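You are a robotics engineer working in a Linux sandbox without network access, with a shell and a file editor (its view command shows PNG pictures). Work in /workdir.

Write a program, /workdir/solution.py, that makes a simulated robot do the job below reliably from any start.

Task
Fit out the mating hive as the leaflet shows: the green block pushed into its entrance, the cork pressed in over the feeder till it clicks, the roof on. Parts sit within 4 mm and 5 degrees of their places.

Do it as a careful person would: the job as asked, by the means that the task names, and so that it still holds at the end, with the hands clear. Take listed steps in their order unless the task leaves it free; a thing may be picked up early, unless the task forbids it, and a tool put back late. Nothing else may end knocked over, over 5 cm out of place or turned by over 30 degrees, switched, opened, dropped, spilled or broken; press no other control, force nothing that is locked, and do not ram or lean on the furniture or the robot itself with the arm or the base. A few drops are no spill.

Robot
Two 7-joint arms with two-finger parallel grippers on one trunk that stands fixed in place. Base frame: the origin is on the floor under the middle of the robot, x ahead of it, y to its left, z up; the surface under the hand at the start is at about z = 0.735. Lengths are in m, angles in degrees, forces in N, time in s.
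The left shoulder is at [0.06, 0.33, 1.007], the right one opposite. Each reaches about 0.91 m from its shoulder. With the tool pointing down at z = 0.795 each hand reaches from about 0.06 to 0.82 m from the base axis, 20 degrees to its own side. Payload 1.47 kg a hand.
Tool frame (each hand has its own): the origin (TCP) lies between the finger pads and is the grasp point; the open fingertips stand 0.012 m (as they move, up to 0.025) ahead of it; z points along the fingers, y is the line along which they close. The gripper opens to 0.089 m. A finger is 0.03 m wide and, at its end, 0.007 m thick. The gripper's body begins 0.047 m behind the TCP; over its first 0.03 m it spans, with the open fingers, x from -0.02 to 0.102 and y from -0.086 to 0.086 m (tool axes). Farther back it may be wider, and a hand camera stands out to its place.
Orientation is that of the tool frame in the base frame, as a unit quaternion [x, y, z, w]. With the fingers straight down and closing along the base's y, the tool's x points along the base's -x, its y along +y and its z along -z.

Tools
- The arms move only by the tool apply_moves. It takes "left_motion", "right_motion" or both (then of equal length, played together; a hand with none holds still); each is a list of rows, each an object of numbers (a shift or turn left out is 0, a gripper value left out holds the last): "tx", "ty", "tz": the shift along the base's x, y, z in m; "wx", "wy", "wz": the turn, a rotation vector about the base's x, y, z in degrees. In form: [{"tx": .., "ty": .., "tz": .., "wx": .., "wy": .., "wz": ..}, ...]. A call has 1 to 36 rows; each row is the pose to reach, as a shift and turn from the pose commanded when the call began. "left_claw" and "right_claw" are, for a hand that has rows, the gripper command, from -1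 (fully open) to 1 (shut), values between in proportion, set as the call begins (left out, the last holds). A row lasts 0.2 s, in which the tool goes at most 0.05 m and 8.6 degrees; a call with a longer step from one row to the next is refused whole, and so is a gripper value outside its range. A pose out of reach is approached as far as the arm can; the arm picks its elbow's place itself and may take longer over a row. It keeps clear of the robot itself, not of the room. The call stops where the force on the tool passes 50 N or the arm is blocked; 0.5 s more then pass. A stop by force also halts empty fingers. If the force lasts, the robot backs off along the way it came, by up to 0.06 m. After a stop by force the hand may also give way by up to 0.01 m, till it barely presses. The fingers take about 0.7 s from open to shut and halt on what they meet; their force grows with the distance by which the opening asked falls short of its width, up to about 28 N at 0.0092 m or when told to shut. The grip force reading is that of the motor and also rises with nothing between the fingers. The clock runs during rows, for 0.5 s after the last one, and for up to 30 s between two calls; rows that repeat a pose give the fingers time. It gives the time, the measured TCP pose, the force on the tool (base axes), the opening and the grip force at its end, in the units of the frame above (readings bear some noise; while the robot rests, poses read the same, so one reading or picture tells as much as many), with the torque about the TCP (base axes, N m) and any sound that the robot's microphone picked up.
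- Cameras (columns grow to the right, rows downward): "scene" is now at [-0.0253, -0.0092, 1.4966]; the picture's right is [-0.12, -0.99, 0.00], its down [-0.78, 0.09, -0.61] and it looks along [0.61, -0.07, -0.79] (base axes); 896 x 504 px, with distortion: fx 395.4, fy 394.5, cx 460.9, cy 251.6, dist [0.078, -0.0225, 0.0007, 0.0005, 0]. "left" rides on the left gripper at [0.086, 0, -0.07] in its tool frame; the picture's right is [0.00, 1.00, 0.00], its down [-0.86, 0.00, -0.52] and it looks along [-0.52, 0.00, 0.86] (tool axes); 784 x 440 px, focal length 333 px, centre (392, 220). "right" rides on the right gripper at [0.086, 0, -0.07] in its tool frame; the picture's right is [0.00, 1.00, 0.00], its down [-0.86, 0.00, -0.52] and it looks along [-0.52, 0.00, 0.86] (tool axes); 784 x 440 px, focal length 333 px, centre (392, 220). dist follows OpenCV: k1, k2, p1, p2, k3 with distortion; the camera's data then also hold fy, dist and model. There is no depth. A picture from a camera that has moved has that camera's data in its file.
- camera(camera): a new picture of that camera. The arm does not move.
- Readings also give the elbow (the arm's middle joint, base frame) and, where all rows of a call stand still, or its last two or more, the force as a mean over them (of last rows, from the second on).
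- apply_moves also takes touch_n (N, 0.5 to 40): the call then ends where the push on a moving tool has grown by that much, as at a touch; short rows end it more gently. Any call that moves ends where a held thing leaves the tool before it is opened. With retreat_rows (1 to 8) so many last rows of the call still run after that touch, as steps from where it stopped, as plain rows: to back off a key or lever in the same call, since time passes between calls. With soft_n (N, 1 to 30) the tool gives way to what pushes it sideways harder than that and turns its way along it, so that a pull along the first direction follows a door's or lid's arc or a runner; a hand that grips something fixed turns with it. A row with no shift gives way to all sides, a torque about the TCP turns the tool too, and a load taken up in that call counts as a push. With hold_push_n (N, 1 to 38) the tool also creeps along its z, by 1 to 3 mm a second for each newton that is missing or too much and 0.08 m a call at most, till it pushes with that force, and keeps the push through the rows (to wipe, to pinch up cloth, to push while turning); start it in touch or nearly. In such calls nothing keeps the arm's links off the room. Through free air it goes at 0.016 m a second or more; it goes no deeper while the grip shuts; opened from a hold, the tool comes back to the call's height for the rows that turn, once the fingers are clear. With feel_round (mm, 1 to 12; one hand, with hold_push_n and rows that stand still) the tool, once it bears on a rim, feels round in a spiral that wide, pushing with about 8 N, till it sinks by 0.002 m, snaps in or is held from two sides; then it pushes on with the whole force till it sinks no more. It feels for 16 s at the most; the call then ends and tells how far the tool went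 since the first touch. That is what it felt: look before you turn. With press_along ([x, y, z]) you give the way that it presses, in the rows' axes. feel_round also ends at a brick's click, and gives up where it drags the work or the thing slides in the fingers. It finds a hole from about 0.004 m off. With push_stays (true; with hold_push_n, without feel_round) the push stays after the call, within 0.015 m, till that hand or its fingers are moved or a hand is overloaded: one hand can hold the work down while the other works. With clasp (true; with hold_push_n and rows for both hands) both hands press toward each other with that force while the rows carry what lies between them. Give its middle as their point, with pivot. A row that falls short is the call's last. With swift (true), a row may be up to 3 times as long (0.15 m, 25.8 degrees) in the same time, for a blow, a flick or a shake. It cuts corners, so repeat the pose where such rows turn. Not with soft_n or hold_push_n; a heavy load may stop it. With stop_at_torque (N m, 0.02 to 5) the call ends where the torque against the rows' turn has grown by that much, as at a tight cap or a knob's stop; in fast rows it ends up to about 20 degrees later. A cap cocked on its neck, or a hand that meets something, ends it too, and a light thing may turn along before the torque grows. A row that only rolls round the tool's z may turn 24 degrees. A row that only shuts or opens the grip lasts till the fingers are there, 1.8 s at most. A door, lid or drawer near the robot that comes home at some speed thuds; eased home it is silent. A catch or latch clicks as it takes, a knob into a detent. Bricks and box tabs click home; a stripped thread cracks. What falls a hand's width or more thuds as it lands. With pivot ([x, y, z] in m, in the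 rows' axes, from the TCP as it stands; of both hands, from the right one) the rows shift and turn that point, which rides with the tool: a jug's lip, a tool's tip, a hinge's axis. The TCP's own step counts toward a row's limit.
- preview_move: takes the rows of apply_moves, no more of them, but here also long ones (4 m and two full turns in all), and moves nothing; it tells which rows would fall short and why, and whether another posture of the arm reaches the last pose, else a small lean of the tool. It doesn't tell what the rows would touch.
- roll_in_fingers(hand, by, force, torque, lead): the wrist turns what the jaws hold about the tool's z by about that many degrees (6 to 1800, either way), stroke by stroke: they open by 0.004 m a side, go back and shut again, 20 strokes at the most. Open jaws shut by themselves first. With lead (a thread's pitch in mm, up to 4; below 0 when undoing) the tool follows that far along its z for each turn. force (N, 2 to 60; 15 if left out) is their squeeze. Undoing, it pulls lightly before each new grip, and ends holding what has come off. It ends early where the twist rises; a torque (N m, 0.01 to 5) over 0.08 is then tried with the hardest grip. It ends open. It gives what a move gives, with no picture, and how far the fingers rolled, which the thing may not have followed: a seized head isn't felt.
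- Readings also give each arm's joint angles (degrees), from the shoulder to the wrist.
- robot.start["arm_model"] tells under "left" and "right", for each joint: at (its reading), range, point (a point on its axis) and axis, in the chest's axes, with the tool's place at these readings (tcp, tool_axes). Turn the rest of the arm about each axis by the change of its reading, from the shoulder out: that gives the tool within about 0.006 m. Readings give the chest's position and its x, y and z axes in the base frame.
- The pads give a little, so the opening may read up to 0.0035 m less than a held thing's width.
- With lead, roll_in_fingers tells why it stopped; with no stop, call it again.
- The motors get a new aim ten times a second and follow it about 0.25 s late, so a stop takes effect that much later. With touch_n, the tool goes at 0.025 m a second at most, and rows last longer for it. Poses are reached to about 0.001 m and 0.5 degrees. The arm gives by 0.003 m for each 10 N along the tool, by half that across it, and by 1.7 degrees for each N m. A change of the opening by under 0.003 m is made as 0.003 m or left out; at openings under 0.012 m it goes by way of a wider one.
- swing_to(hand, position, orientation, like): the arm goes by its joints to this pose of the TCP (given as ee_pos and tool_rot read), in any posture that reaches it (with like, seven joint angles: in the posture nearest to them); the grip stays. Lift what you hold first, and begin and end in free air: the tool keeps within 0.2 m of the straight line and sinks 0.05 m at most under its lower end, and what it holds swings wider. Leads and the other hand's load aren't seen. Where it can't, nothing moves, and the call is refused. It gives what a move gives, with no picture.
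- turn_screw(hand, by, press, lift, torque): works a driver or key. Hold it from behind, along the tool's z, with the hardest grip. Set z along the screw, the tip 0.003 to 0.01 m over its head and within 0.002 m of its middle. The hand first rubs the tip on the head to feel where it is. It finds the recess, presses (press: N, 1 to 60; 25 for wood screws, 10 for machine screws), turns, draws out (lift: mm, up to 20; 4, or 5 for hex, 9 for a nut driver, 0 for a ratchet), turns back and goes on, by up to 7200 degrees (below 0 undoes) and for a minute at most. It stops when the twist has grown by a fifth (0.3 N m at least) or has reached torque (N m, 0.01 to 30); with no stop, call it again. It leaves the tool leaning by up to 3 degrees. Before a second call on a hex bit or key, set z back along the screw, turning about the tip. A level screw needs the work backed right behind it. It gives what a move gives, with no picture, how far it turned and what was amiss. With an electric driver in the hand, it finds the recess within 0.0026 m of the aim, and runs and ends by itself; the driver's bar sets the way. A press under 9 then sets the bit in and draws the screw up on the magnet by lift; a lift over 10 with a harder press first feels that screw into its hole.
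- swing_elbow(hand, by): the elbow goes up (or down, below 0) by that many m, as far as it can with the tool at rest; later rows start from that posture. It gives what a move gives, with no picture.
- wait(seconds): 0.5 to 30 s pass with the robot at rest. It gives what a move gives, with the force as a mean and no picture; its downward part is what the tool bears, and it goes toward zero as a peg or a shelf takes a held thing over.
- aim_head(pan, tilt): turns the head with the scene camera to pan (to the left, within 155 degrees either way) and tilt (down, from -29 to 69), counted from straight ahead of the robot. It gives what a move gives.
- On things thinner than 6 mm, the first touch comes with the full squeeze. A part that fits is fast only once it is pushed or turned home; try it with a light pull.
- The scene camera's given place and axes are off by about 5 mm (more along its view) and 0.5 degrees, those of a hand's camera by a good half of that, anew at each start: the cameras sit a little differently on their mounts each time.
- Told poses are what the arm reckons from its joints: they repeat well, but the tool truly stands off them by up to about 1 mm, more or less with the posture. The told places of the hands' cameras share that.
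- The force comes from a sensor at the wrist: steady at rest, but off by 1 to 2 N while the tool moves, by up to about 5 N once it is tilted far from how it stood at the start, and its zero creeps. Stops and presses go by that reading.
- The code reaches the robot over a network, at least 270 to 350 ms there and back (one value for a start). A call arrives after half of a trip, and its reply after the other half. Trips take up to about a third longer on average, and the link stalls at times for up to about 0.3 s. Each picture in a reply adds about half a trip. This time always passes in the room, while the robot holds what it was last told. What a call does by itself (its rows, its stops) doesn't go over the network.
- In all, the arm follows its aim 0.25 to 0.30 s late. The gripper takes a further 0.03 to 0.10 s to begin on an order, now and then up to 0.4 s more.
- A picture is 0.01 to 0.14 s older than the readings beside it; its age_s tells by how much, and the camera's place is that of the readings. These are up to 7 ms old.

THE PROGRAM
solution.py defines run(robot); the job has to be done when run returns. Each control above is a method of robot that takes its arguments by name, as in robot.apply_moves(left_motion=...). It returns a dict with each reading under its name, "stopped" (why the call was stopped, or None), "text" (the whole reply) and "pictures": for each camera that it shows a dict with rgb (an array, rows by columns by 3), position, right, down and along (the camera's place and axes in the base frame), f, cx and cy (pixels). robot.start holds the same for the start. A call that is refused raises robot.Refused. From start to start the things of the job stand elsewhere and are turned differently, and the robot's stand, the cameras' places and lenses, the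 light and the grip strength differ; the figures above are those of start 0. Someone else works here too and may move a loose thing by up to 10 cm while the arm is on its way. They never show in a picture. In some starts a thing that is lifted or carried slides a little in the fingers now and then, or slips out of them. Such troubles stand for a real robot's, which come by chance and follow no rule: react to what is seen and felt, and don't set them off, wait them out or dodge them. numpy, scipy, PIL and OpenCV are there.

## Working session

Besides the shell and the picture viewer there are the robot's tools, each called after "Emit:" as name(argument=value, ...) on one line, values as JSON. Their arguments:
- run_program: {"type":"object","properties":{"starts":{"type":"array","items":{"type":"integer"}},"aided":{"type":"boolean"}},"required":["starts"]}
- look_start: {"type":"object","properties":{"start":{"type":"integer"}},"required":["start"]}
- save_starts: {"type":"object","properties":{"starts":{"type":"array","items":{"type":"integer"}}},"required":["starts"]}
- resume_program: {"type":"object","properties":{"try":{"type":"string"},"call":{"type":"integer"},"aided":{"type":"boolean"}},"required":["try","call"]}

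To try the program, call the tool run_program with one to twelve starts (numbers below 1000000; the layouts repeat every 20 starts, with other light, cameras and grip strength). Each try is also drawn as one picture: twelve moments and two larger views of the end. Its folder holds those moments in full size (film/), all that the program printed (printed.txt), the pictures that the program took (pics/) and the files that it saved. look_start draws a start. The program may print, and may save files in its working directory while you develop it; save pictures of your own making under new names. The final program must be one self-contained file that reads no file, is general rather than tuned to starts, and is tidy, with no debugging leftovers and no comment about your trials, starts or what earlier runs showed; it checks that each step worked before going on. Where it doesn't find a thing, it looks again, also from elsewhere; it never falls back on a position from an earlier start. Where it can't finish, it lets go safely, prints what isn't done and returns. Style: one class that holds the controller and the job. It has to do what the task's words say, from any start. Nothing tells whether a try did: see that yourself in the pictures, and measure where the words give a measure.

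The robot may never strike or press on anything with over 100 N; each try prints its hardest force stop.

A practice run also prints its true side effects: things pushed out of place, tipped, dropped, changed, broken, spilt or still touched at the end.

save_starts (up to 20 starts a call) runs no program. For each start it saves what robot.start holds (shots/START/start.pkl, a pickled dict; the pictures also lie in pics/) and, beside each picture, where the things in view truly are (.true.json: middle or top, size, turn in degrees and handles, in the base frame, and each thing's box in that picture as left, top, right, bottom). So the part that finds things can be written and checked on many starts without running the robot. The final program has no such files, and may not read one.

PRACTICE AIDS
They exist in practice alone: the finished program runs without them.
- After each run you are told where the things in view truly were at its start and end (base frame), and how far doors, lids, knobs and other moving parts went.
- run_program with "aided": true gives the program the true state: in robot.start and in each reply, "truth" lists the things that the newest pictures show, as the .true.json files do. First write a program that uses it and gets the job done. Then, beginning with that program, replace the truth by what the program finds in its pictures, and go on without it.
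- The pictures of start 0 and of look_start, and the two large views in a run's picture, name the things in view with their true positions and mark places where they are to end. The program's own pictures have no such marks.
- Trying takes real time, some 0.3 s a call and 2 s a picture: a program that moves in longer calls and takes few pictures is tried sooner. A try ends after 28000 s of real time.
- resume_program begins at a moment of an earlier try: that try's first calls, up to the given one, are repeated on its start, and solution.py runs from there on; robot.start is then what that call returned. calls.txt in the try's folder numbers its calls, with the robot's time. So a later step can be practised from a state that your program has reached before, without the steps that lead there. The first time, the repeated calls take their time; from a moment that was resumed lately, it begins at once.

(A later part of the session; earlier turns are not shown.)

```bash
cd /workdir/dev; sed -n 431,870p src/50_job.py
```

```text
            spare = min(spare, self.spare_room(tool, opening, obstacles))
        return cost + 2 / (1 + spare) if spare >= 0 else np.inf

    def pick_cost(self, hand, thing, where, grip):
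        """The cost of taking a thing at `where`, or of setting it down there."""
        tool = where @ grip.tool
        if strain(hand.side, tool) == np.inf:
            return np.inf
        around = self.obstacles(thing) + [Record(shape=self.whole(thing), pose=where)]
        top = self.cruising(approach(tool, grip), thing, grip.tool)
        return (tool[2, 1] / 0.3) ** 2 + self.effort(hand, [tool, approach(tool, grip)], top, grip.opening, around)

    def seat_cost(self, hand, part, seat, grip):
        where = self.hive.pose @ seat
        before = where @ shifted(y=-22) if part.name == "block" else raised(where, 25)
        if (grip.slanted or strain(hand.side, where @ grip.tool) == np.inf
                or self.crowded(part.shape, before, 4, part, self.hive)):
            return np.inf
        top = self.cruising(before @ grip.tool, part, grip.tool)
        return self.effort(hand, [where @ grip.tool, before @ grip.tool], top, grip.width + 5, self.obstacles(part))

    def crowded(self, shape, where, margin, *but):
        points = carried(where, shape.points)
        return any(room(points, t.shape, t.pose) < margin or room(carried(t.pose, t.shape.corners), shape, where) < 0
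                   for t in self.obstacles(*but))

    def on_ground(self, points, margin):
        """Whether the points lie on the part of the table that the things stood on."""
        return np.max(points[:, :2] @ self.ground.equations[:, :2].T + self.ground.equations[:, 2]) < margin

    def picks(self, thing):
        """The ways to take a thing as it lies, the best first."""
        holder = self.holder(thing)
        if holder:
            return [Record(hand=holder, grip=changed(holder.grip, tool=holder.grasp), cost=0.0)]
        found = [Record(hand=hand, grip=grip, cost=grip.cost + self.pick_cost(hand, thing, thing.pose, grip))
                 for hand, grip in product(self.hands, thing.grips + thing.rescue * thing.fallen)]
        return sorted((pick for pick in found if pick.cost < np.inf), key=lambda pick: pick.cost)

    def direct_plan(self, part, picks):
        """The best of the picks with which the part can go into the hive, with its seat; or None."""
        best = None
        for pick, seat in product(picks, part.seats):
            if best and pick.cost > best.cost - 0.5:
                break
            cost = pick.cost + self.seat_cost(pick.hand, part, seat, pick.grip)
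            if cost < (best.cost if best else np.inf):
                best = Record(thing=part, hand=pick.hand, grip=pick.grip, seat=seat, spot=None, cost=cost)
        return best

    def free_slots(self, part):
        """The empty places for a frame or the excluder in the rack and in the hive, as (base, pose)."""
        places = [(base, place) for name in RACK_PLACES if name[:5] == part.name[:5]
                  for base, place in ((self.rack, RACK_PLACES[name]), (self.hive, self.things[name].seats[0]))]
        return [(base, base.pose @ place) for base, place in places if base.pose is not None
                and not any(near(base.pose @ place, t.pose, 15, 181) for t in self.obstacles(part))]

    def free_spots(self, part, rest):
        """Where a part can be set down: in an empty slot or, turned as `rest`, on the open table."""
        yield from [(base, slot @ turned(z=turn)) for base, slot in self.free_slots(part) for turn in part.turns]
        if part.name == "excluder":
            return
        corners = carried(rest, part.shape.corners - part.shape.middle)
        rest = raised(rest, TABLE - corners[:, 2].min()) @ pose(-part.shape.middle)
        reach = make_shape([("table", drum(norm(corners[:, :2], axis=1).max(), (TABLE + 5, TABLE + 60)))], 10)
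        places = [shifted(*p) for p in pixel_grid(self.ground.min_bound, self.ground.max_bound, 25).reshape(-1, 2)]
        places = [p for p in places if self.on_ground(carried(p, reach.corners), 20)
                  and not self.crowded(reach, p, 15, part)]
        places.sort(key=lambda p: norm((p - self.hive.pose)[:2, 3]) + norm(p[:2, 3] - (400, 0)))
        yield from [(None, p @ turned(z=yaw) @ rest) for p in places[:48:3] for yaw in range(0, 360, 45)]

    def parking_plans(self, part, picks, rest=np.eye(4)):
        """For each free spot, the best of the picks with which the part can be set down there."""
        picks = [pick for pick in picks if lean(rest @ pick.grip.tool) < MOST_LEAN][:20]
        for base, spot in self.free_spots(part, rest) if picks else []:
            risk = 4 * (part.name in RACK_PLACES and not base)
            plans = [Record(thing=part, hand=p.hand, grip=p.grip, base=base, spot=spot,
                            cost=p.cost + risk + self.pick_cost(p.hand, part, spot, p.grip))
                     for p in picks if not (base and p.grip.slanted)]
            yield from [plan for plan in sorted(plans, key=lambda plan: plan.cost)[:1] if plan.cost < np.inf]

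    def relay_plan(self, part, picks, onward, rest=np.eye(4)):
        """How to set a part down, turned as `rest`, where one of the onward picks can take it over; or None."""
        onward = [pick for pick in onward if lean(rest @ pick.grip.tool) < MOST_LEAN]
        options = []
        for plan in self.parking_plans(part, picks, rest) if onward else []:
            plan.cost += min(p.cost + self.pick_cost(p.hand, part, plan.spot, p.grip) for p in onward)
            if plan.cost < np.inf:
                options.append(plan)
            if len(options) == 10:
                break
        return min(options, key=lambda plan: plan.cost, default=None)

    def all_picks(self, grips):
        return [Record(hand=hand, grip=grip, cost=grip.cost) for hand, grip in product(self.hands, grips)]

    def part_plan(self, part):
        """How to bring a part into the hive, or else to a spot from which it can go there; or None."""
        picks = self.picks(part)
        onward = (self.direct_plan(part, [pick]) for pick in self.all_picks(part.grips))
        return self.direct_plan(part, picks) or self.relay_plan(part, picks, filter(None, onward))

    def righting_plan(self, part):
        """How to stand a held or fallen part upright on the table, if need be by way of its side; or None."""
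        picks = self.picks(part)
        onward = self.all_picks(grip for grip in part.rescue if lean(grip.tool) < MOST_LEAN)
        by_side = (self.relay_plan(part, picks, onward, rest) for rest in SIDES)
        return next(self.parking_plans(part, picks), None) or next(filter(None, by_side), None)

    def room_plan(self, part):
        """The least slide of the hive after which the part can be fitted, or None."""
        here, picks = self.hive.pose, self.picks(self.hive)
        moves = product(range(-125, 126, 25), range(-125, 126, 25), (0, 14, -14, 28, -28, 45, -45, 65, -65, 90, -90))
        for x, y, turn in sorted(moves, key=lambda m: np.hypot(m[0] / 45, m[1] / 45) ** 2 + (m[2] / 28) ** 2)[1:]:
            way = [between(here, spun(shifted(x, y) @ here, turn), share) for share in (1, 0.8, 0.6, 0.4, 0.2)]
            if (not self.on_ground(carried(way[0], self.hive.shape.corners), 20)
                    or any(self.crowded(self.hive.shape, p, 8 if p is way[0] else 2, self.hive) for p in way)):
                continue
            able = (p for p in picks if all(self.pick_cost(p.hand, self.hive, w, p.grip) < np.inf for w in way))
            pick = next(able, None)
            if pick and all(self.fits_with_hive_at(part, where) for where in way[:2]):
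                return Record(thing=self.hive, hand=pick.hand, grip=pick.grip, base=None, spot=way[0], cost=pick.cost)
        return None

    def fits_with_hive_at(self, part, where):
        here = self.hive.pose
        self.put(self.hive, where)
        plan = self.part_plan(part)
        self.put(self.hive, here)
        return bool(plan)

    def plan(self, part):
        """The next move for a part: into the hive, to a better spot, out of the hand, or of the hive itself."""
        missing = [t.name for t in (self.hive, self.rack, part) if t.pose is None]
        if missing:
            raise Setback(f"the {missing[0]} can't be found")
        holder = self.holder(part)
        plan = holder and holder.doubts and self.righting_plan(part) or self.part_plan(part)
        if not plan and (holder or part.fallen):
            plan = self.righting_plan(part)
        if not plan and not holder:
            plan = self.room_plan(part)
        if not plan:
            raise Setback(f"there is no room to fit the {part.name}")
        return plan

    # ---- handling

    def take(self, hand, thing, grip):
        """Looks at a thing from above and, unless it lies otherwise than planned, closes the fingers on it."""
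        planned = thing.pose
        self.observe(self.look_at(hand, thing, planned @ grip.tool), thing)
        if len(thing.turns) > 2:
            thing.pose = thing.pose @ turned(z=yaw_of(inv(thing.pose) @ planned))
        if not near(thing.pose, planned, 6, 4):
            return False
        goal = thing.pose @ grip.tool
        entry = approach(goal, grip)
        self.travel(hand, entry if norm((entry - goal)[:2, 3]) > 1 else self.above(hand, goal), grip.opening)
        if not self.sink(hand, goal, step=2.0 if grip.slanted else 5.0) and not near(hand.pose, goal, 2.5, 3):
            self.move(hand, [raised(entry, max(0, hand.pose[2, 3] - goal[2, 3]))], step=10)
            raise self.snag(goal, f"the fingers met something on their way to the {thing.name}")
        self.set_fingers(hand, 0)
        if not max(grip.width - 5, 0.6) < hand.opening < grip.width + 3:
            self.set_fingers(hand, grip.opening)
            self.move(hand, [entry], step=10)
            raise self.lose(thing, f"the fingers missed the {thing.name}", thing.fallen or bool(thing.base))
        off = inv(goal) @ hand.pose
        hand.holds, hand.grip, hand.doubts = thing, grip, False
        hand.grasp = grip.tool @ pose(off[:3, 3] * (1, 0, 1), turn_of(off) * (0, 1, 0))
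        thing.base, thing.fallen = None, False
        if thing.name == "block" and near(thing.pose, self.hive.pose @ thing.seats[0], 20, 20):
            self.nudge(hand, -22 * self.hive.pose[:3, 1], step=2)
        return True

    def let_go(self, hand):
        hand.holds = None
        self.set_fingers(hand, hand.grip.width + 5)
        self.move(hand, [approach(pose(hand.offset) @ hand.aim, hand.grip)], step=8)
        self.rise(hand)

    def peeking(self, hand, tool):
        """A pose beside this one from which the camera sees past the held part."""
        part = hand.holds
        sides = [self.above(hand, tool @ shifted(y=way * part.aside)) for way in (-1, 1)]
        return min(sides, key=lambda side: strain(hand.side, side) + norm(side[:2, 3] - SHOULDERS[hand.side][:2]) / 100
                   + 9 * self.crowded(part.shape, side @ inv(hand.grasp), 12, part))

    def line_up(self, hand, base, place):
        """Brings the held part above a place in the hive or the rack, checking both by sight."""
        for _ in range(3):
            goal = self.above(hand, base.pose @ place @ hand.grasp)
            self.travel(hand, self.peeking(hand, goal) if hand.holds.aside else goal)
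            view = self.look(hand.side)
            self.observe_held(view, hand)
            self.observe(view, base)
            if near(goal, self.above(hand, base.pose @ place @ hand.grasp), 10, 4):
                return
            if base is self.hive and self.seat_cost(hand, hand.holds, place, self.picks(hand.holds)[0].grip) == np.inf:
                break
        raise Setback(f"the {hand.holds.name} can't be lined up")

    def look_again(self, hand, base):
        """Renews the poses of the held part and its goal from close by, as far as they show."""
        view = self.look(hand.side)
        self.observe_held(view, hand)
        result = self.confirm(view, base)
        if result and near(result.pose, base.pose, 6, 3):
            self.put(base, result.pose)

    def lead_in(self, hand, place, attempt):
        """Gets the held part into the mouth of a tight place, which shoves the hive a little."""
        corner, mouth, dip = hand.holds.lead
        ways = [[self.hive.pose @ p @ hand.grasp for p in way_in(place, np.multiply(corner, (x, y, 1)), mouth, dip)]
                for x, y in product((1, -1), (1, -1))]
        way = sorted(ways, key=lambda way: stretch(hand.side, way[0]))[attempt % 4]
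        if not self.move(hand, way, step=2.5, touch_n=6):
            return False
        shove = (way[-1] @ inv(hand.grasp) - self.hive.pose @ place)[:2, 3]
        self.put(self.hive, shifted(*shove) @ self.hive.pose)
        return True

    def lower_into(self, hand, base, place):
        """Lowers the held part till it rests in its place, feeling about for the way in."""
        part = hand.holds
        slack = np.clip((RIM - place[2, 3] - part.shape.low[2]) / 2, 3, 8)
        for attempt, offset in enumerate(FEELING):
            self.line_up(hand, base, place)
            self.travel(hand, self.above(hand, base.pose @ place @ hand.grasp))
            if part.name.startswith("frame") and self.sink(hand, base.pose @ raised(place, 32) @ hand.grasp):
                self.look_again(hand, base)
            tight = part.lead and base is self.hive
            if tight and not self.lead_in(hand, place, attempt):
                continue
            goal = base.pose @ place @ hand.grasp
            if not tight:
                goal = shifted(*offset) @ goal
                self.move(hand, [raised(goal, hand.pose[2, 3] - goal[2, 3])], step=10)
            if not self.sink(hand, raised(goal, -5), 3.5, 3.5) and hand.pose[2, 3] - goal[2, 3] < slack:
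                return self.let_go(hand)
        hand.doubts = True
        raise self.snag(base.pose @ place @ hand.grasp, f"the {part.name} doesn't go into its place")

    def slide_block(self, hand, seat):
        """Sets the block on the landing board and slides its tongue into the entrance."""
        before = shifted(y=-22) @ seat
        self.line_up(hand, self.hive, seat)
        self.travel(hand, self.hive.pose @ raised(before, 6) @ hand.grasp)
        self.look_again(hand, self.hive)
        self.move(hand, [self.hive.pose @ raised(before, 4) @ hand.grasp], step=3)
        if self.sink(hand, self.hive.pose @ raised(before, -6) @ hand.grasp, 2, 1.2):
            raise Setback("the block doesn't come to rest on the landing board")
        self.nudge(hand, 23 * self.hive.pose[:3, 1] + (0, 0, 0.3), step=2)
        self.let_go(hand)

    def push_block(self, hand, seat):
        """Pushes the block home from behind with shut fingers."""
        block = self.things["block"]
        gap = (seat - inv(self.hive.pose) @ block.pose)[1, 3]
        back = pose(-(gap + 8) * self.hive.pose[:3, 1])
        ends = [self.hive.pose @ seat @ grip.tool for grip in grips((0, -33, 17), 0, 0, 0, (-8, -16, -22, 15, 30))]
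        costs = [apart(end, hand.pose)[1] / 30
                 + self.effort(hand, [end, back @ end], self.cruising(back @ end), 0, self.obstacles(block)) for end in ends]
        if min(costs) == np.inf:
            raise Setback("there is no room behind the block")
        end = ends[np.argmin(costs)]
        self.travel(hand, back @ end, 0)
        self.move(hand, [end], step=1.5)
        self.nudge(hand, -6 * self.hive.pose[:3, 1], step=3)
        block.pose = self.hive.pose @ seat

    def press_cork(self, hand, seat):
        """Presses the cork down with shut fingers, harder and harder till it clicks."""
        top = self.hive.pose @ seat @ shifted(z=24)
        tools = [top @ turned(z=yaw) @ DOWN @ turned(y=tilt) @ shifted(x=12 * np.sign(tilt), z=-fingertip(0))
                 for yaw in range(0, 360, 30) for tilt in (0, 12, 24)]
        tool = min(tools, key=lambda t: lean(t) / 6 + apart(t, hand.pose)[1] / 90
                   + self.effort(hand, [raised(t, 6)], raised(t, 60), 0, self.obstacles()))
        self.travel(hand, raised(tool, 25), 0)
        rest = hand.force
        if self.sink(hand, raised(tool, -6), 3, 2):
            raise Setback("the cork isn't in the hole")
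        pressing = True
        while pressing and not self.clicked and norm(hand.force - rest) < 47 and hand.pose[2, 3] > tool[2, 3] - 12:
            pressing = self.nudge(hand, (0, 0, -1.5 if norm(hand.force - rest) > 32 else -4), step=2)
        self.nudge(hand, (0, 0, 50), step=8)

    def inspect(self, hand, part, seat):
        """Looks at a part that has been let go in the hive, and gives its pose there."""
        view = self.look_at(hand, part, raised(hand.pose, -35))
        hive = self.confirm(view, self.hive)
        if hive:
            self.put(self.hive, hive.pose)
        views = [self.past_things(view, part)]
        results = [match(views, part.shape, self.hive.pose @ seat, SEATED, (5, 3, 2, 2)),
                   match(views, part.shape, part.pose, (5, 5, 1, 0.5, 0.5, 2), (16, 8, 4, 2)),
                   match(views, part.shape, part.pose, ANYHOW, (20, 10, 5, 2))]
        bottom = carried(self.hive.pose @ seat, part.shape.corners)[:, 2].min()
        results = results[:2] + [r for r in results[2:] if carried(r.pose, part.shape.corners)[:, 2].min() > bottom - 3]
        result = next(r for r in results if r.count >= 0.8 * max(r.count for r in results))
        if part.name == "board":
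            result = right_way_round(views, part.shape, result)
        if result.share < 0.3:
            raise self.lose(part, f"the {part.name} didn't stay in the hive")
        part.pose = result.pose
        return inv(self.hive.pose) @ part.pose

    def fit_block(self, hand, block, seat):
        self.slide_block(hand, seat)
        place = self.inspect(hand, block, seat)
        for _ in range(3):
            if near(place, seat, 1.8, 3) or abs((place - seat)[0, 3]) > 5:
                break
            self.push_block(hand, seat)
            before, place = place, self.inspect(hand, block, seat)
            if near(place, before, 1.5, 5):
                break
        return place

    def fit_cork(self, hand, cork, seat):
        """Puts the cork into the board's hole and presses it; the click tells that it is home."""
        board = self.things["board"]
        place, self.clicked = board.place @ inv(board.seats[0]) @ seat, False
        self.lower_into(hand, self.hive, place)
        for _ in range(3):
            if not self.clicked and near(self.inspect(hand, cork, place), place, 6, 181):
                self.press_cork(hand, place)
        if not self.clicked:
            raise self.lose(cork, "the cork doesn't click")
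        return place

    def fit(self, hand, seat):
        """Puts the held part into its seat and checks that it sits there."""
        part = hand.holds
        if part.name == "block":
            place = self.fit_block(hand, part, seat)
        elif part.name == "cork":
            place = seat = self.fit_cork(hand, part, seat)
        else:
            self.lower_into(hand, self.hive, seat)
            place = self.inspect(hand, part, seat)
        cocked = part.aside and np.ptp(carried(place, box(100, 60, [0]))[:, 2]) > 4
        if cocked or not near(place, seat, 3.5, 4):
            raise self.lose(part, f"the {part.name} doesn't sit right")
        part.base, part.place, part.fitted = self.hive, place, True

    def set_down(self, hand, base, spot):
        """Sets the held part down on the table or in a slot, or slides the held hive."""
        thing = hand.holds
        if thing is self.hive:
            self.move(hand, [spot @ hand.grasp], step=8)
            self.let_go(hand)
            self.observe(self.look_at(hand, thing, hand.pose), thing)
        elif base:
            place = inv(base.pose) @ spot
            self.lower_into(hand, base, place)
            thing.base, thing.place = base, place
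            self.follow()
        else:
            self.travel(hand, self.above(hand, spot @ hand.grasp))
            self.observe_held(self.look(hand.side), hand)
            goal = spot @ hand.grasp
            self.travel(hand, self.above(hand, goal))
            if self.sink(hand, raised(goal, 8), 3):
                self.sink(hand, raised(goal, -5), 1.5, 1.5)
            if not near(hand.pose, goal, 7, 5):
                raise self.snag(goal, f"the {thing.name} can't be set down there", 2)
            self.let_go(hand)
            thing.pose, thing.fallen = spot, thing.name in RACK_PLACES or bool(slant(spot) > 10)

    def carry_out(self, plan):
        self.park(self.other(plan.hand))
        if plan.hand.elbow_roll > 60 and not plan.hand.holds:
            self.park(plan.hand)
        if plan.hand.holds or self.take(plan.hand, plan.thing, plan.grip):
            if plan.spot is None:
                self.fit(plan.hand, plan.seat)
            else:
                self.set_down(plan.hand, plan.base, plan.spot)

    def install(self, part):
        """Works on a part till it is fitted; after a setback it looks over the table and plans anew."""
        self.snags, setbacks, unsure = [], 0, self.ground is None
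        for _ in range(24):
            try:
                if unsure:
                    self.survey()
                unsure = False
                self.carry_out(self.plan(part))
            except (Setback, self.robot.Refused):
                setbacks, unsure = setbacks + 1, True
                if setbacks == 8:
                    raise
            if part.fitted:
                return
        raise Setback(f"the {part.name} can't be brought to the hive")

    def order_notches(self):
        """Gives the notches farthest from the rack to the first frames, so the nearer stay free to pass them on."""
        frames = [part for part in self.parts if part.name.startswith("frame")]
        seats = sorted((f.seats for f in frames), key=lambda s: -apart(self.hive.pose @ s[0], self.rack.pose)[0])
        for frame, frame_seats in zip(frames, seats):
            frame.seats = frame_seats

    def clear_off(self, hand):
        """Sets down what a hand still holds, if need be right where it is, and takes the hand away."""
        with suppress(Setback, self.robot.Refused):
            if hand.holds and hand.holds.seats and self.hive.pose is not None:
                for plan in islice(self.parking_plans(hand.holds, self.picks(hand.holds)), 1):
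                    self.set_down(hand, plan.base, plan.spot)
        with suppress(Setback, self.robot.Refused):
            if hand.holds:
                self.sink(hand, raised(hand.pose, TABLE - hand.pose[2, 3]))
                self.let_go(hand)
        with suppress(Setback, self.robot.Refused):
            self.park(hand)

    def run(self):
        try:
            for part in self.parts:
                if part.name == "frame 1":
                    self.order_notches()
                if not part.fitted:
                    self.install(part)
        except (Setback, self.robot.Refused) as setback:
            print(f"Stopped: {setback}. Not fitted: {', '.join(p.name for p in self.parts if not p.fitted)}.")
        for hand in sorted(self.hands, key=lambda hand: not hand.holds):
            self.clear_off(hand)


def run(robot):
    HiveFitter(robot).run()
```

```bash
cd /workdir/dev; cat drv.py rec.py drop0.py st.py a1.py; cat rs.py ed.py
```

```text
_S=Setback
class Setback(RuntimeError):
    def __init__(s,m):
        super().__init__(m); m and say('!! SETBACK',len(_R.log)-1,m)
class Dev(HiveFitter):
    def n(s): return f'{len(s.robot.log)-1} t{s.robot.t:.0f}'
    def survey(s,*a,**k):
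        t0=_tm.process_time();super().survey(*a,**k)
        say(s.n(),'survey cpu %.0f'%(_tm.process_time()-t0),'; '.join(f'{t.name} {versus(s.robot,t)}' for t in s.things.values() if not t.base))
    def plan(s,part):
        t0=_tm.process_time();p=super().plan(part)
        say(s.n(),'PLAN',part.name,':',p.thing.name,p.hand.side,'lean %.0f cost %.1f'%(lean(p.grip.tool),p.cost),'' if p.spot is None else 'to '+six(p.spot),'cpu %.0f'%(_tm.process_time()-t0))
        return p
    def confirm(s,view,thing):
        r=super().confirm(view,thing);s.robot.last=r;return r
    def observe(s,view,thing):
        old=thing.pose;super().observe(view,thing);r=s.robot.last
        say('  ',s.n(),'obs',thing.name,'moved %.1f %.1f'%apart(old,thing.pose),'SEARCHED' if not r else 'sh %.2f col %.2f n %d'%(r.share,r.colour,r.count),versus(s.robot,thing))
    def observe_held(s,view,hand):
        old=hand.grasp;super().observe_held(view,hand)
        say('  ',s.n(),'held',six(inv(hand.grasp)@old),'w%.1f'%hand.opening,versus(s.robot,hand.holds))
    def pin_down(s,part,views,point):
        t0=_tm.process_time();p=super().pin_down(part,views,point)
        say('  ',s.n(),'PIN',part.name,point,None if p is None else six(p)+' slant %.0f '%slant(p)+versus(s.robot,changed(part,pose=p)),'cpu %.0f'%(_tm.process_time()-t0));return p
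    def take(s,hand,thing,grip):
        r=super().take(hand,thing,grip);say('  ',s.n(),'took' if r else 'REPLAN','w%.1f'%hand.opening,hand.force);return r
    def let_go(s,hand):
        say('  ',s.n(),'let go at',six(inv(s.hive.pose)@hand.holds.pose) if s.hive.pose is not None else '',hand.force);super().let_go(hand)
    def inspect(s,hand,part,*a):
        p=super().inspect(hand,part,*a);say('  ',s.n(),'inspect',six(p),versus(s.robot,part),'| hive',versus(s.robot,s.hive));return p
def run(robot):
    global _R
    np.set_printoptions(suppress=True, linewidth=170,precision=1)
    _R=robot=Rec(robot)
    try:
        J=globals().get('Drop',Dev)(robot)
        if 'SNAP' in globals(): restore(J,SNAP); J.take_in(robot.start)
        robot.job=J
        if 'SNAP' in globals(): J.parts=J.parts
        J.run(); say(J.n(),'END' if all(p.fitted for p in J.parts) else 'GAVE UP')
    except Exception:
        say(_tb.format_exc()[-900:]); print('failed')
    finally: robot.save()

import pickle as _pk, time as _tm, traceback as _tb
_out=open('dev.txt','w')
def say(*a):
    print(*a,file=_out,flush=True)
class Rec:
    """dev only: logs every call and reply"""
    def __init__(s,robot):
        s._r=robot; s.start=robot.start; s.Refused=robot.Refused; s.log=[('start',{},s._slim(robot.start))]; s.job=None; s.snaps={}; s.truth=robot.start.get('truth'); s.t=0
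    def _slim(s,o):
        d=dict(o); d['pictures']={c:{k:(v if k!='rgb' else cv2.imencode('.png',v)[1]) for k,v in p.items()} for c,p in o.get('pictures',{}).items()}
        return d
    def snap(s):
        J=s.job
        if J: s.snaps[len(s.log)-1]=_pk.dumps(dict(things={n:{k:(v.name if k=='base' and v else v) for k,v in vars(t).items() if k not in('shape','grips','rescue','turns','solids')} for n,t in J.things.items()},
            hands=[{k:(v.name if k=='holds' and v else v) for k,v in vars(h).items()} for h in J.hands],
            rest={k:v for k,v in vars(J).items() if k not in('robot','things','hands','hive','rack','leaflet','parts','reply') and not callable(v)}))
    def __getattr__(s,n):
        f=getattr(s._r,n)
        def g(**kw):
            s.snap()
            try: o=f(**kw)
            except s.Refused as e:
                say('   REFUSED',len(s.log),n,str(e)[:150])
                s.log.append((n,kw,{'refused':str(e),'pictures':{}})); raise
            if o.get('truth'): s.truth=o['truth']
            s.t=o.get('time_s',s.t)
            if o.get('heard'): say('   HEARD',len(s.log),o['heard'])
            if o.get('stopped') and 'as much as was asked' not in str(o['stopped']): say('   STOP',len(s.log),str(o['stopped'])[:150])
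            s.log.append((n,kw,s._slim(o))); return o
        return g
    def save(s): _pk.dump(s.log,open('log.pkl','wb')); _pk.dump(s.snaps,open('snaps.pkl','wb'))
def restore(J,blob):
    import base64,zlib
    d=_pk.loads(zlib.decompress(base64.b64decode(blob)) if blob[:1]!=b'\x80' else blob)
    for n,t in d['things'].items():
        vars(J.things[n]).update(t)
        if t['base']: J.things[n].base=J.things[t['base']]
    for h,v in zip(J.hands,d['hands']):
        vars(h).update(v); h.holds=J.things[h.holds] if h.holds else None
    vars(J).update(d['rest'])
_NAMES={'hive':'hive box','excluder':'queen excluder','feeder':'feeder tub','block':'entrance block','board':'crown board','roof':'hive roof','cork':'cork','leaflet':'hive leaflet','frame':'wax frame'}
def versus(R,t):
    """error of a believed pose against the truth"""
    if t.pose is None: return 'None'
    if not R.truth: return ''
    T=R.truth['things'] if isinstance(R.truth,dict) else R.truth
    T=[x for x in T if x['name']==_NAMES.get(t.name.split()[0])]
    if not T: return 'no truth'
    c=carried(t.pose,t.shape.middle)
    x=min(T,key=lambda x:norm(np.array(x['centre'])*1000-c));d=c-np.array(x['centre'])*1000
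    m=360/len(t.turns)
    return 'err %.1f %.1f %.1f yaw %.1f tilt %s'%(*d,(yaw_of(t.pose)-x['yaw']+m/2)%m-m/2,x['tilt'])
def six(T): return '[%.1f %.1f %.1f | %.1f %.1f %.1f]'%(*T[:3,3],*turn_of(T))

class Drop(Dev):
    """opens the fingers once at a random moment of a carry"""
    def __init__(s,robot):
        super().__init__(robot);s.dropped=[]
        s.rng=np.random.default_rng(SALT+int(np.asarray(robot.start['pictures']['scene']['rgb'],int).sum()%100000) if robot.start.get('pictures') else SALT)
        s.pending=None
    def take(s,hand,thing,grip):
        r=super().take(hand,thing,grip)
        if r and thing.seats and thing.name not in s.dropped:
            s.dropped.append(thing.name)
            if s.rng.random()<CHANCE.get(thing.name[:5],0): s.pending=s.rng.random()*1.15-0.15
        return r
    def travel(s,hand,goal,opening=None):
        if s.pending is None or not hand.holds: return super().travel(hand,goal,opening)
        share,s.pending=s.pending,None
        s.rise(hand)
        R=s.robot;real=R.apply_moves
        def split(**kw):
            del R.apply_moves
            key=hand.side+'_motion';rows=kw[key];k=max(0,int(share*len(rows)))
            P=[np.eye(4)]+[pose([r[c] for c in('tx','ty','tz')],[r[c] for c in('wx','wy','wz')]) for r in rows]
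            if k: real(**{key:rows[:k]})
            rest=[dict(zip(('tx','ty','tz','wx','wy','wz'),np.r_[(p-P[k])[:3,3],turn_of(p@inv(P[k]))].tolist())) for p in P[k+1:k+4]]
            real(**{key:rest,hand.side+'_claw':float(1-2*min(hand.grip.width+12,OPEN)/OPEN)})
            o=dict(real(**{key:[dict(tx=0)]*3,hand.side+'_claw':1.0}));o['stopped']='the held thing left the tool'
            say('   DROPPED',hand.holds.name,'row',k,'of',len(rows));return o
        R.apply_moves=split
        super().travel(hand,goal,opening)
    def install(s,part):
        try: super().install(part)
        except Setback as e:
            say('!! SETBACK GIVE UP',part.name,e)
            for h in s.hands: s.clear_off(h)
# st.py RUN : one line a start with the true end state, plus the setbacks
import sys,glob,re,json
for d in sorted(glob.glob(f'/workdir/runs/{int(sys.argv[1]):03d}_*'),key=lambda d:int(d.split('start')[-1])):
    t=open(d+'/dev.txt').read().splitlines()
    print(d.split('/')[-1],t[-1] if 'END' in t[-1] else 'FAIL '+[l for l in t if l.strip()][-1][:120])
    for l in t:
        if re.search(r'DROPPED|PIN|SETBACK|STOP|REFUSED|SEARCHED|HEARD(?! \d+ snap)|PLAN.*: hive',l): print('    ',l.strip()[:170])
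# attempts per part
import glob,re,sys
for d in sorted(glob.glob(f'/workdir/runs/{int(sys.argv[1]):03d}_*'),key=lambda d:int(d.split('start')[-1])):
    out=[];n=0;cur=None
    for l in open(d+'/dev.txt'):
        m=re.search(r'PLAN (.*?) : (.*?) (left|right) lean (\d+)',l)
        if m: cur=m.group(2)[:2]+m.group(2)[-1]+m.group(4)+('*' if ' to ' in l else '');n=0
        if 'obs hive' in l or 'obs rack' in l: n+=1
        if 'let go' in l: out.append(f'{cur}:{n}')
        if 'SETBACK' in l: out.append(f'{cur}:{n}!')
    print(d.split('start')[-1],' '.join(out))
# replay from snapshots: at(run,k) -> job state just before call k's picture is used, and the view
from lg import *
from tr import *
import pickle
np.set_printoptions(suppress=True,linewidth=200,precision=2)
_c={}
class Fake:
    def __init__(s,d): s.start=d
def restore(J,blob):
    d=pickle.loads(blob)
    for n,t in d['things'].items():
        vars(J.things[n]).update(t)
        if t['base']: J.things[n].base=J.things[t['base']]
    for h,v in zip(J.hands,d['hands']):
        vars(h).update(v); h.holds=J.things[h.holds] if h.holds else None
    vars(J).update(d['rest'])
def data(run):
    if run not in _c:
        L=load(run);_c.clear();_c[run]=(L,pickle.load(open(folder(run)+'/snaps.pkl','rb')),HiveFitter(Fake(L[0][2])))
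    return _c[run]
def at(run,k):
    L,S,J=data(run);restore(J,S[k-1])
    v=None
    for c,p in L[k][2]['pictures'].items():
        v=J.view_of(c,p);v.raw=p['rgb'];v.k=k;v.cam=c;v.truth=L[k][2].get('truth');v.hand=J.hands[c=='right']
    return J,v
def tp(v): return truthposes(v.truth['things'] if isinstance(v.truth,dict) else v.truth)
def overlay(v,items,c=None,half=110,sc=3,found=False):
    """items: (shape,pose,hiders); crop round world point c"""
    u=v.size/2 if c is None else project(v,carried(inv(v.pose),c))
    w,h=(half,half) if np.isscalar(half) else half
    M=np.array([[sc,0,-(u[0]-w)*sc],[0,sc,-(u[1]-h)*sc]],float)
    im=cv2.warpAffine(v.raw,M,(int(2*w*sc),int(2*h*sc)),flags=cv2.INTER_CUBIC)
    im=np.clip(255*(im/255.)**0.75,0,255).astype(np.uint8)
    for shape,T,hid in items:
        e=expected_edges(changed(v,hiders=hid),shape,inv(v.pose)@T)
        for p in e.pixels:
            q=M@np.r_[p,1];cv2.circle(im,(int(round(q[0])),int(round(q[1]))),1,(255,0,0),-1)
    return tag(im,v.k)
def sub(p,a,b):
    s=open(p).read();assert s.count(a)==1,(s.count(a),a);open(p,'w').write(s.replace(a,b))
def between(p,a,b,new):
    s=open(p).read();i=s.index(a);j=s.index(b,i);open(p,'w').write(s[:i]+new+s[j:])
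G,SH,VI,RE,J=['src/%s.py'%n for n in('10_geometry','20_shapes','30_vision','40_reach','50_job')]
```

Emit:
run_program(starts=[20,21,23,24,36,27], aided=true)

```text
start 20: the program ran to its end; ended at 627 s after 251 calls; force stops 0; side effects: none; picture: runs/021_start20/film.png
truly, at the start (base frame, m): hive box middle [0.609, -0.225, 0.798], turned -85.0 degrees; wax frame middle [0.63, 0.144, 0.801], turned -90.0 degrees; wax frame middle [0.63, 0.102, 0.801], turned -90.0 degrees; wax frame middle [0.63, 0.06, 0.801], turned -90.0 degrees; wax frame middle [0.63, 0.018, 0.801], turned -90.0 degrees; queen excluder middle [0.63, -0.028, 0.796], turned -90.0 degrees; feeder tub middle [0.418, 0.251, 0.786], turned -99.0 degrees; entrance block middle [0.578, 0.287, 0.746], turned 90.0 degrees; crown board middle [0.42, -0.288, 0.747], turned -85.0 degrees; hive roof middle [0.623, -0.528, 0.776], turned 73.0 degrees; cork middle [0.374, -0.068, 0.747], turned 85.0 degrees
truly, at the end (base frame, m): hive box middle [0.624, -0.224, 0.798], turned -87.0 degrees; feeder tub middle [0.648, -0.3, 0.798], turned 93.0 degrees; entrance block middle [0.571, -0.193, 0.758], turned -87.0 degrees; crown board middle [0.644, -0.224, 0.865], turned -87.0 degrees; hive roof middle [0.644, -0.223, 0.888], turned -87.0 degrees; cork middle [0.649, -0.301, 0.865], turned 36.0 degrees

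start 21: the program ran to its end; ended at 1642 s after 653 calls; force stops 0; side effects: none; picture: runs/021_start21/film.png
truly, at the start (base frame, m): hive box middle [0.518, -0.163, 0.798], turned -97.0 degrees; wax frame middle [0.53, 0.244, 0.801], turned -90.0 degrees; wax frame middle [0.53, 0.202, 0.801], turned -90.0 degrees; wax frame middle [0.53, 0.16, 0.801], turned -90.0 degrees; wax frame middle [0.53, 0.118, 0.801], turned -90.0 degrees; queen excluder middle [0.53, 0.072, 0.796], turned -90.0 degrees; feeder tub middle [0.375, 0.103, 0.786], turned -157.0 degrees; entrance block middle [0.565, 0.006, 0.746], turned -20.0 degrees; crown board middle [0.332, -0.162, 0.747], turned -95.0 degrees; hive roof middle [0.484, -0.431, 0.776], turned 0.0 degrees; cork middle [0.45, 0.001, 0.747], turned 114.0 degrees; hive leaflet middle [0.742, -0.068, 0.868], turned -90.0 degrees
truly, at the end (base frame, m): hive box middle [0.489, -0.205, 0.798], turned -95.0 degrees; wax frame middle [0.599, 0.031, 0.764], turned -19.0 degrees; wax frame middle [0.513, -0.159, 0.803], turned -96.0 degrees; wax frame middle [0.511, -0.191, 0.803], turned -95.0 degrees; wax frame middle [0.507, -0.226, 0.803], turned -95.0 degrees; queen excluder middle [0.506, -0.253, 0.798], turned 85.0 degrees; feeder tub middle [0.503, -0.283, 0.798], turned 86.0 degrees; entrance block middle [0.441, -0.167, 0.758], turned -95.0 degrees; crown board middle [0.332, -0.162, 0.747], turned -95.0 degrees; hive roof middle [0.484, -0.431, 0.776], turned 0.0 degrees; cork middle [0.45, 0.001, 0.747], turned 114.0 degrees
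Stopped: there is no room to fit the frame 4. Not fitted: frame 4, board, cork, roof.

start 23: the program ran to its end; ended at 530 s after 195 calls; force stops 0; side effects: none; picture: runs/021_start23/film.png
truly, at the start (base frame, m): hive box middle [0.582, -0.171, 0.798], turned -83.0 degrees; wax frame middle [0.58, 0.194, 0.801], turned -90.0 degrees; wax frame middle [0.58, 0.152, 0.801], turned -90.0 degrees; wax frame middle [0.58, 0.11, 0.801], turned -90.0 degrees; wax frame middle [0.58, 0.068, 0.801], turned -90.0 degrees; queen excluder middle [0.58, 0.022, 0.796], turned -90.0 degrees; feeder tub middle [0.468, 0.241, 0.786], turned 167.0 degrees; entrance block middle [0.39, 0.087, 0.746], turned -145.0 degrees; crown board middle [0.393, -0.124, 0.747], turned -83.0 degrees; hive roof middle [0.508, -0.503, 0.776], turned -148.0 degrees; cork middle [0.686, 0.141, 0.747], turned 53.0 degrees; hive leaflet middle [0.804, -0.226, 0.868], turned -92.0 degrees
truly, at the end (base frame, m): hive box middle [0.582, -0.171, 0.798], turned -83.0 degrees; wax frame middle [0.58, 0.194, 0.801], turned -90.0 degrees; wax frame middle [0.58, 0.152, 0.801], turned -90.0 degrees; wax frame middle [0.58, 0.11, 0.801], turned -90.0 degrees; wax frame middle [0.58, 0.068, 0.801], turned -90.0 degrees; queen excluder middle [0.64, -0.038, 0.786], turned 90.0 degrees; feeder tub middle [0.468, 0.241, 0.786], turned 167.0 degrees; entrance block middle [0.527, -0.142, 0.758], turned -83.0 degrees; crown board middle [0.393, -0.124, 0.747], turned -83.0 degrees; hive roof middle [0.508, -0.503, 0.776], turned -148.0 degrees; cork middle [0.686, 0.141, 0.747], turned 53.0 degrees
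Stopped: there is no room to fit the excluder. Not fitted: excluder, feeder, frame 1, frame 2, frame 3, frame 4, board, cork, roof.

start 24: the program ran to its end; ended at 522 s after 218 calls; force stops 0; side effects: none; picture: runs/021_start24/film.png
truly, at the start (base frame, m): hive box middle [0.578, -0.254, 0.798], turned -99.0 degrees; wax frame middle [0.58, 0.144, 0.801], turned -90.0 degrees; wax frame middle [0.58, 0.102, 0.801], turned -90.0 degrees; wax frame middle [0.58, 0.06, 0.801], turned -90.0 degrees; wax frame middle [0.58, 0.018, 0.801], turned -90.0 degrees; queen excluder middle [0.58, -0.028, 0.796], turned -90.0 degrees; feeder tub middle [0.416, 0.128, 0.786], turned 85.0 degrees; entrance block middle [0.588, 0.249, 0.746], turned 63.0 degrees; crown board middle [0.382, -0.272, 0.747], turned -93.0 degrees; hive roof middle [0.573, -0.568, 0.776], turned -162.0 degrees; cork middle [0.352, -0.081, 0.747], turned -178.0 degrees
truly, at the end (base frame, m): hive box middle [0.572, -0.253, 0.798], turned -99.0 degrees; wax frame middle [0.604, -0.175, 0.803], turned -99.0 degrees; entrance block middle [0.527, -0.211, 0.758], turned -99.0 degrees; crown board middle [0.592, -0.257, 0.865], turned -99.0 degrees; hive roof middle [0.593, -0.257, 0.888], turned 81.0 degrees; cork middle [0.581, -0.333, 0.865], turned -160.0 degrees

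start 36: the program ran to its end; ended at 969 s after 342 calls; force stops 0; side effects: none; picture: runs/021_start36/film.png
truly, at the start (base frame, m): hive box middle [0.577, -0.115, 0.798], turned -180.0 degrees; wax frame middle [0.58, 0.194, 0.801], turned -90.0 degrees; wax frame middle [0.58, 0.152, 0.801], turned -90.0 degrees; wax frame middle [0.58, 0.11, 0.801], turned -90.0 degrees; wax frame middle [0.58, 0.068, 0.801], turned -90.0 degrees; queen excluder middle [0.58, 0.022, 0.796], turned -90.0 degrees; feeder tub middle [0.407, 0.288, 0.786], turned -8.0 degrees; entrance block middle [0.499, 0.283, 0.746], turned 11.0 degrees; crown board middle [0.36, -0.193, 0.747], turned -91.0 degrees; hive roof middle [0.538, -0.484, 0.776], turned 78.0 degrees; cork middle [0.473, 0.168, 0.747], turned -89.0 degrees
truly, at the end (base frame, m): hive box middle [0.586, -0.169, 0.798], turned 150.0 degrees; entrance block middle [0.641, -0.141, 0.758], turned 150.0 degrees; hive roof middle [0.577, -0.185, 0.888], turned 150.0 degrees

start 27: the program ran to its end; ended at 754 s after 291 calls; force stops 0; side effects: none; picture: runs/021_start27/film.png
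truly, at the start (base frame, m): hive box middle [0.5, -0.178, 0.798], turned -92.0 degrees; wax frame middle [0.53, 0.194, 0.801], turned -90.0 degrees; wax frame middle [0.53, 0.152, 0.801], turned -90.0 degrees; wax frame middle [0.53, 0.11, 0.801], turned -90.0 degrees; wax frame middle [0.53, 0.068, 0.801], turned -90.0 degrees; queen excluder middle [0.53, 0.022, 0.796], turned -90.0 degrees; feeder tub middle [0.37, 0.177, 0.786], turned 26.0 degrees; entrance block middle [0.362, 0.314, 0.746], turned -129.0 degrees; crown board middle [0.32, -0.209, 0.747], turned -88.0 degrees; hive roof middle [0.465, -0.512, 0.776], turned 140.0 degrees; cork middle [0.296, -0.029, 0.747], turned -144.0 degrees
truly, at the end (base frame, m): hive box middle [0.497, -0.178, 0.798], turned -91.0 degrees; entrance block middle [0.447, -0.141, 0.758], turned -91.0 degrees; crown board middle [0.518, -0.18, 0.865], turned -91.0 degrees; hive roof middle [0.516, -0.179, 0.888], turned 89.0 degrees; cork middle [0.516, -0.257, 0.865], turned -121.0 degrees
```

```bash
cd /workdir/dev; python3 st.py 21; python3 a1.py 21
```

```text
021_start20 251 t627 END
     HEARD 191 thud
     STOP 191 stopped in row 5 (right hand): the held thing left the tool; the commanded pose is now the measured one
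     !! SETBACK 191 the cork slipped out of the fingers
     208 t524 PIN cork [ 437.9 -121.5  785. ] [438.0 -122.0 734.9 | 1.2 2.0 -68.7] slant 2 err 0.2 -0.4 -0.1 yaw -2.7 tilt 0 cpu 7
021_start21 FAIL 653 t1642 GAVE UP
     14 t34 PLAN block : hive right lean 0 cost 0.2 to [537.0 -189.3 734.6 | 0.0 0.0 -96.8] cpu 8
     !! SETBACK 50 the block can't be lined up
     !! SETBACK 120 the excluder doesn't go into its place
     !! SETBACK 154 the excluder doesn't go into its place
     !! SETBACK 190 the excluder doesn't go into its place
     !! SETBACK 245 the excluder doesn't sit right
     262 t691 PIN excluder [ 509.7 -253.3  785. ] [510.5 -254.7 850.4 | 0.2 -0.4 83.2] slant 0 err 0.7 0.6 0.9 yaw 0.2 tilt 0 cpu 12
     !! SETBACK 335 the frame 1 doesn't go into its place
     !! SETBACK 372 the frame 1 doesn't go into its place
     !! SETBACK 407 the frame 1 doesn't go into its place
     !! SETBACK 554 the frame 4 doesn't go into its place
     HEARD 579 thud
     STOP 579 stopped in row 11 (left hand): the held thing left the tool; the commanded pose is now the measured one
     !! SETBACK 579 the frame 4 slipped out of the fingers
     597 t1435 PIN frame 4 [601.3  34.6 785. ] [643.9 28.4 747.6 | -145.4 10.8 -103.2] slant 109 err -0.3 -0.1 -0.5 yaw 0.0 tilt 109 cpu 10
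     !! SETBACK 597 there is no room to fit the frame 4
     !! SETBACK 608 there is no room to fit the frame 4
     !! SETBACK 619 there is no room to fit the frame 4
     !! SETBACK 630 there is no room to fit the frame 4
     !! SETBACK 641 there is no room to fit the frame 4
     !! SETBACK 652 there is no room to fit the frame 4
021_start23 FAIL 195 t530 GAVE UP
     !! SETBACK 65 the excluder doesn't go into its place
     !! SETBACK 100 the excluder doesn't go into its place
     !! SETBACK 135 the excluder doesn't go into its place
     HEARD 144 thud
     !! SETBACK 144 the excluder slipped out of the fingers
     161 t425 PIN excluder [639.3 -37.2 785. ] [691.8 -39.4 785.6 | 75.2 65.5 75.5] slant 90 err 0.3 -1.7 -0.4 yaw 0.3 tilt 90 cpu 10
     !! SETBACK 161 there is no room to fit the excluder
     !! SETBACK 172 there is no room to fit the excluder
     !! SETBACK 183 there is no room to fit the excluder
     !! SETBACK 194 there is no room to fit the excluder
021_start24 218 t522 END
021_start27 291 t754 END
     STOP 192 stopped in row 6 (right hand): the held thing left the tool; the commanded pose is now the measured one
     !! SETBACK 192 the roof slipped out of the fingers
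     209 t517 PIN roof [ 460.8 -502.3  785. ] [467.2 -500.2 734.7 | -0.1 0.3 -34.6] slant 0 err 0.4 -1.2 -0.3 yaw 0.4 tilt 0 cpu 8
     !! SETBACK 214 the fingers met something on their way to the roof
     STOP 234 stopped in row 6 (right hand): the held thing left the tool; the commanded pose is now the measured one
     !! SETBACK 234 the roof slipped out of the fingers
     251 t628 PIN roof [ 415.  -448.7  785. ] [411.9 -449.0 734.1 | 0.5 0.3 137.5] slant 0 err 0.2 -1.0 -0.9 yaw -0.5 tilt 0 cpu 9
     STOP 257 stopped in row 5 (right hand): the held thing left the tool; the commanded pose is now the measured one
     !! SETBACK 257 the roof slipped out of the fingers
     274 t704 PIN roof [ 412.  -447.2  785. ] [411.7 -449.0 734.3 | -0.1 0.2 -38.7] slant 0 err -0.1 -1.0 -0.7 yaw 0.3 tilt 0 cpu 8
021_start36 342 t969 END
     14 t34 PLAN block : hive right lean 0 cost 0.2 to [577.3 -183.5 735.3 | -0.0 -0.0 152.2] cpu 18
     !! SETBACK 200 the fingers met something on their way to the board
     !! SETBACK 228 the board doesn't sit right
     245 t655 PIN board [ 607.7 -202.2  785. ] None cpu 7
     262 t735 PIN board [ 606.3 -204.9  785. ] None cpu 6
     279 t810 PIN board [ 605.9 -207.4  785. ] [607.3 -203.2 857.6 | -3.1 1.5 149.7] slant 3 err 0.9 1.1 -0.4 yaw -0.3 tilt 3 cpu 16
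20 blk16:1 exr10:1 fer8:1 fr115:1 fr215:1 fr330:1 fr415*:1 fr40:1 bod0:1 cok0:0! cok0:1 rof0:1
21 hie0*:1 blk15*:0 blk12:1! blk15*:0 blk16:1 exr0:4! exr1*:4! exr1*:4! exr1*:4 exr18:1 exr18:1! exr18:1 fer0:1 fr115:4! fr116*:4! fr117*:4! fr117*:1 fr10:2 fr215:1 fr315:4 fr40:4! fr42*:1 fr40:0! fr40:0! fr40:0! fr40:0! fr40:0! fr40:0! fr40:0!
23 blk30:1 exr0:4! exr1*:4! exr1*:4! exr1*:0! exr1*:0! exr1*:0! exr1*:0! exr1*:0!
24 blk16:1 exr0:1 fer0:1 fr10:1 fr215:1 fr315:1 fr40*:1 fr40:1 bod0:1 cok0:1 rof0:1
27 blk12:1 exr0:1 fer0:1 fr10:1 fr215:1 fr315:1 fr40:1 bod0:1 cok0:1 rof0:0! rof0:0! rof0:0! rof0:0! rof0:1
36 hie0*:1 blk30*:0 blk12:1 exr0:4 fer8:1 fr10:1 fr215:1 fr330:1 fr430:1 bod0:0! bod0:1 bod0:1! bod0:1 cok0:1 rof0:1
```

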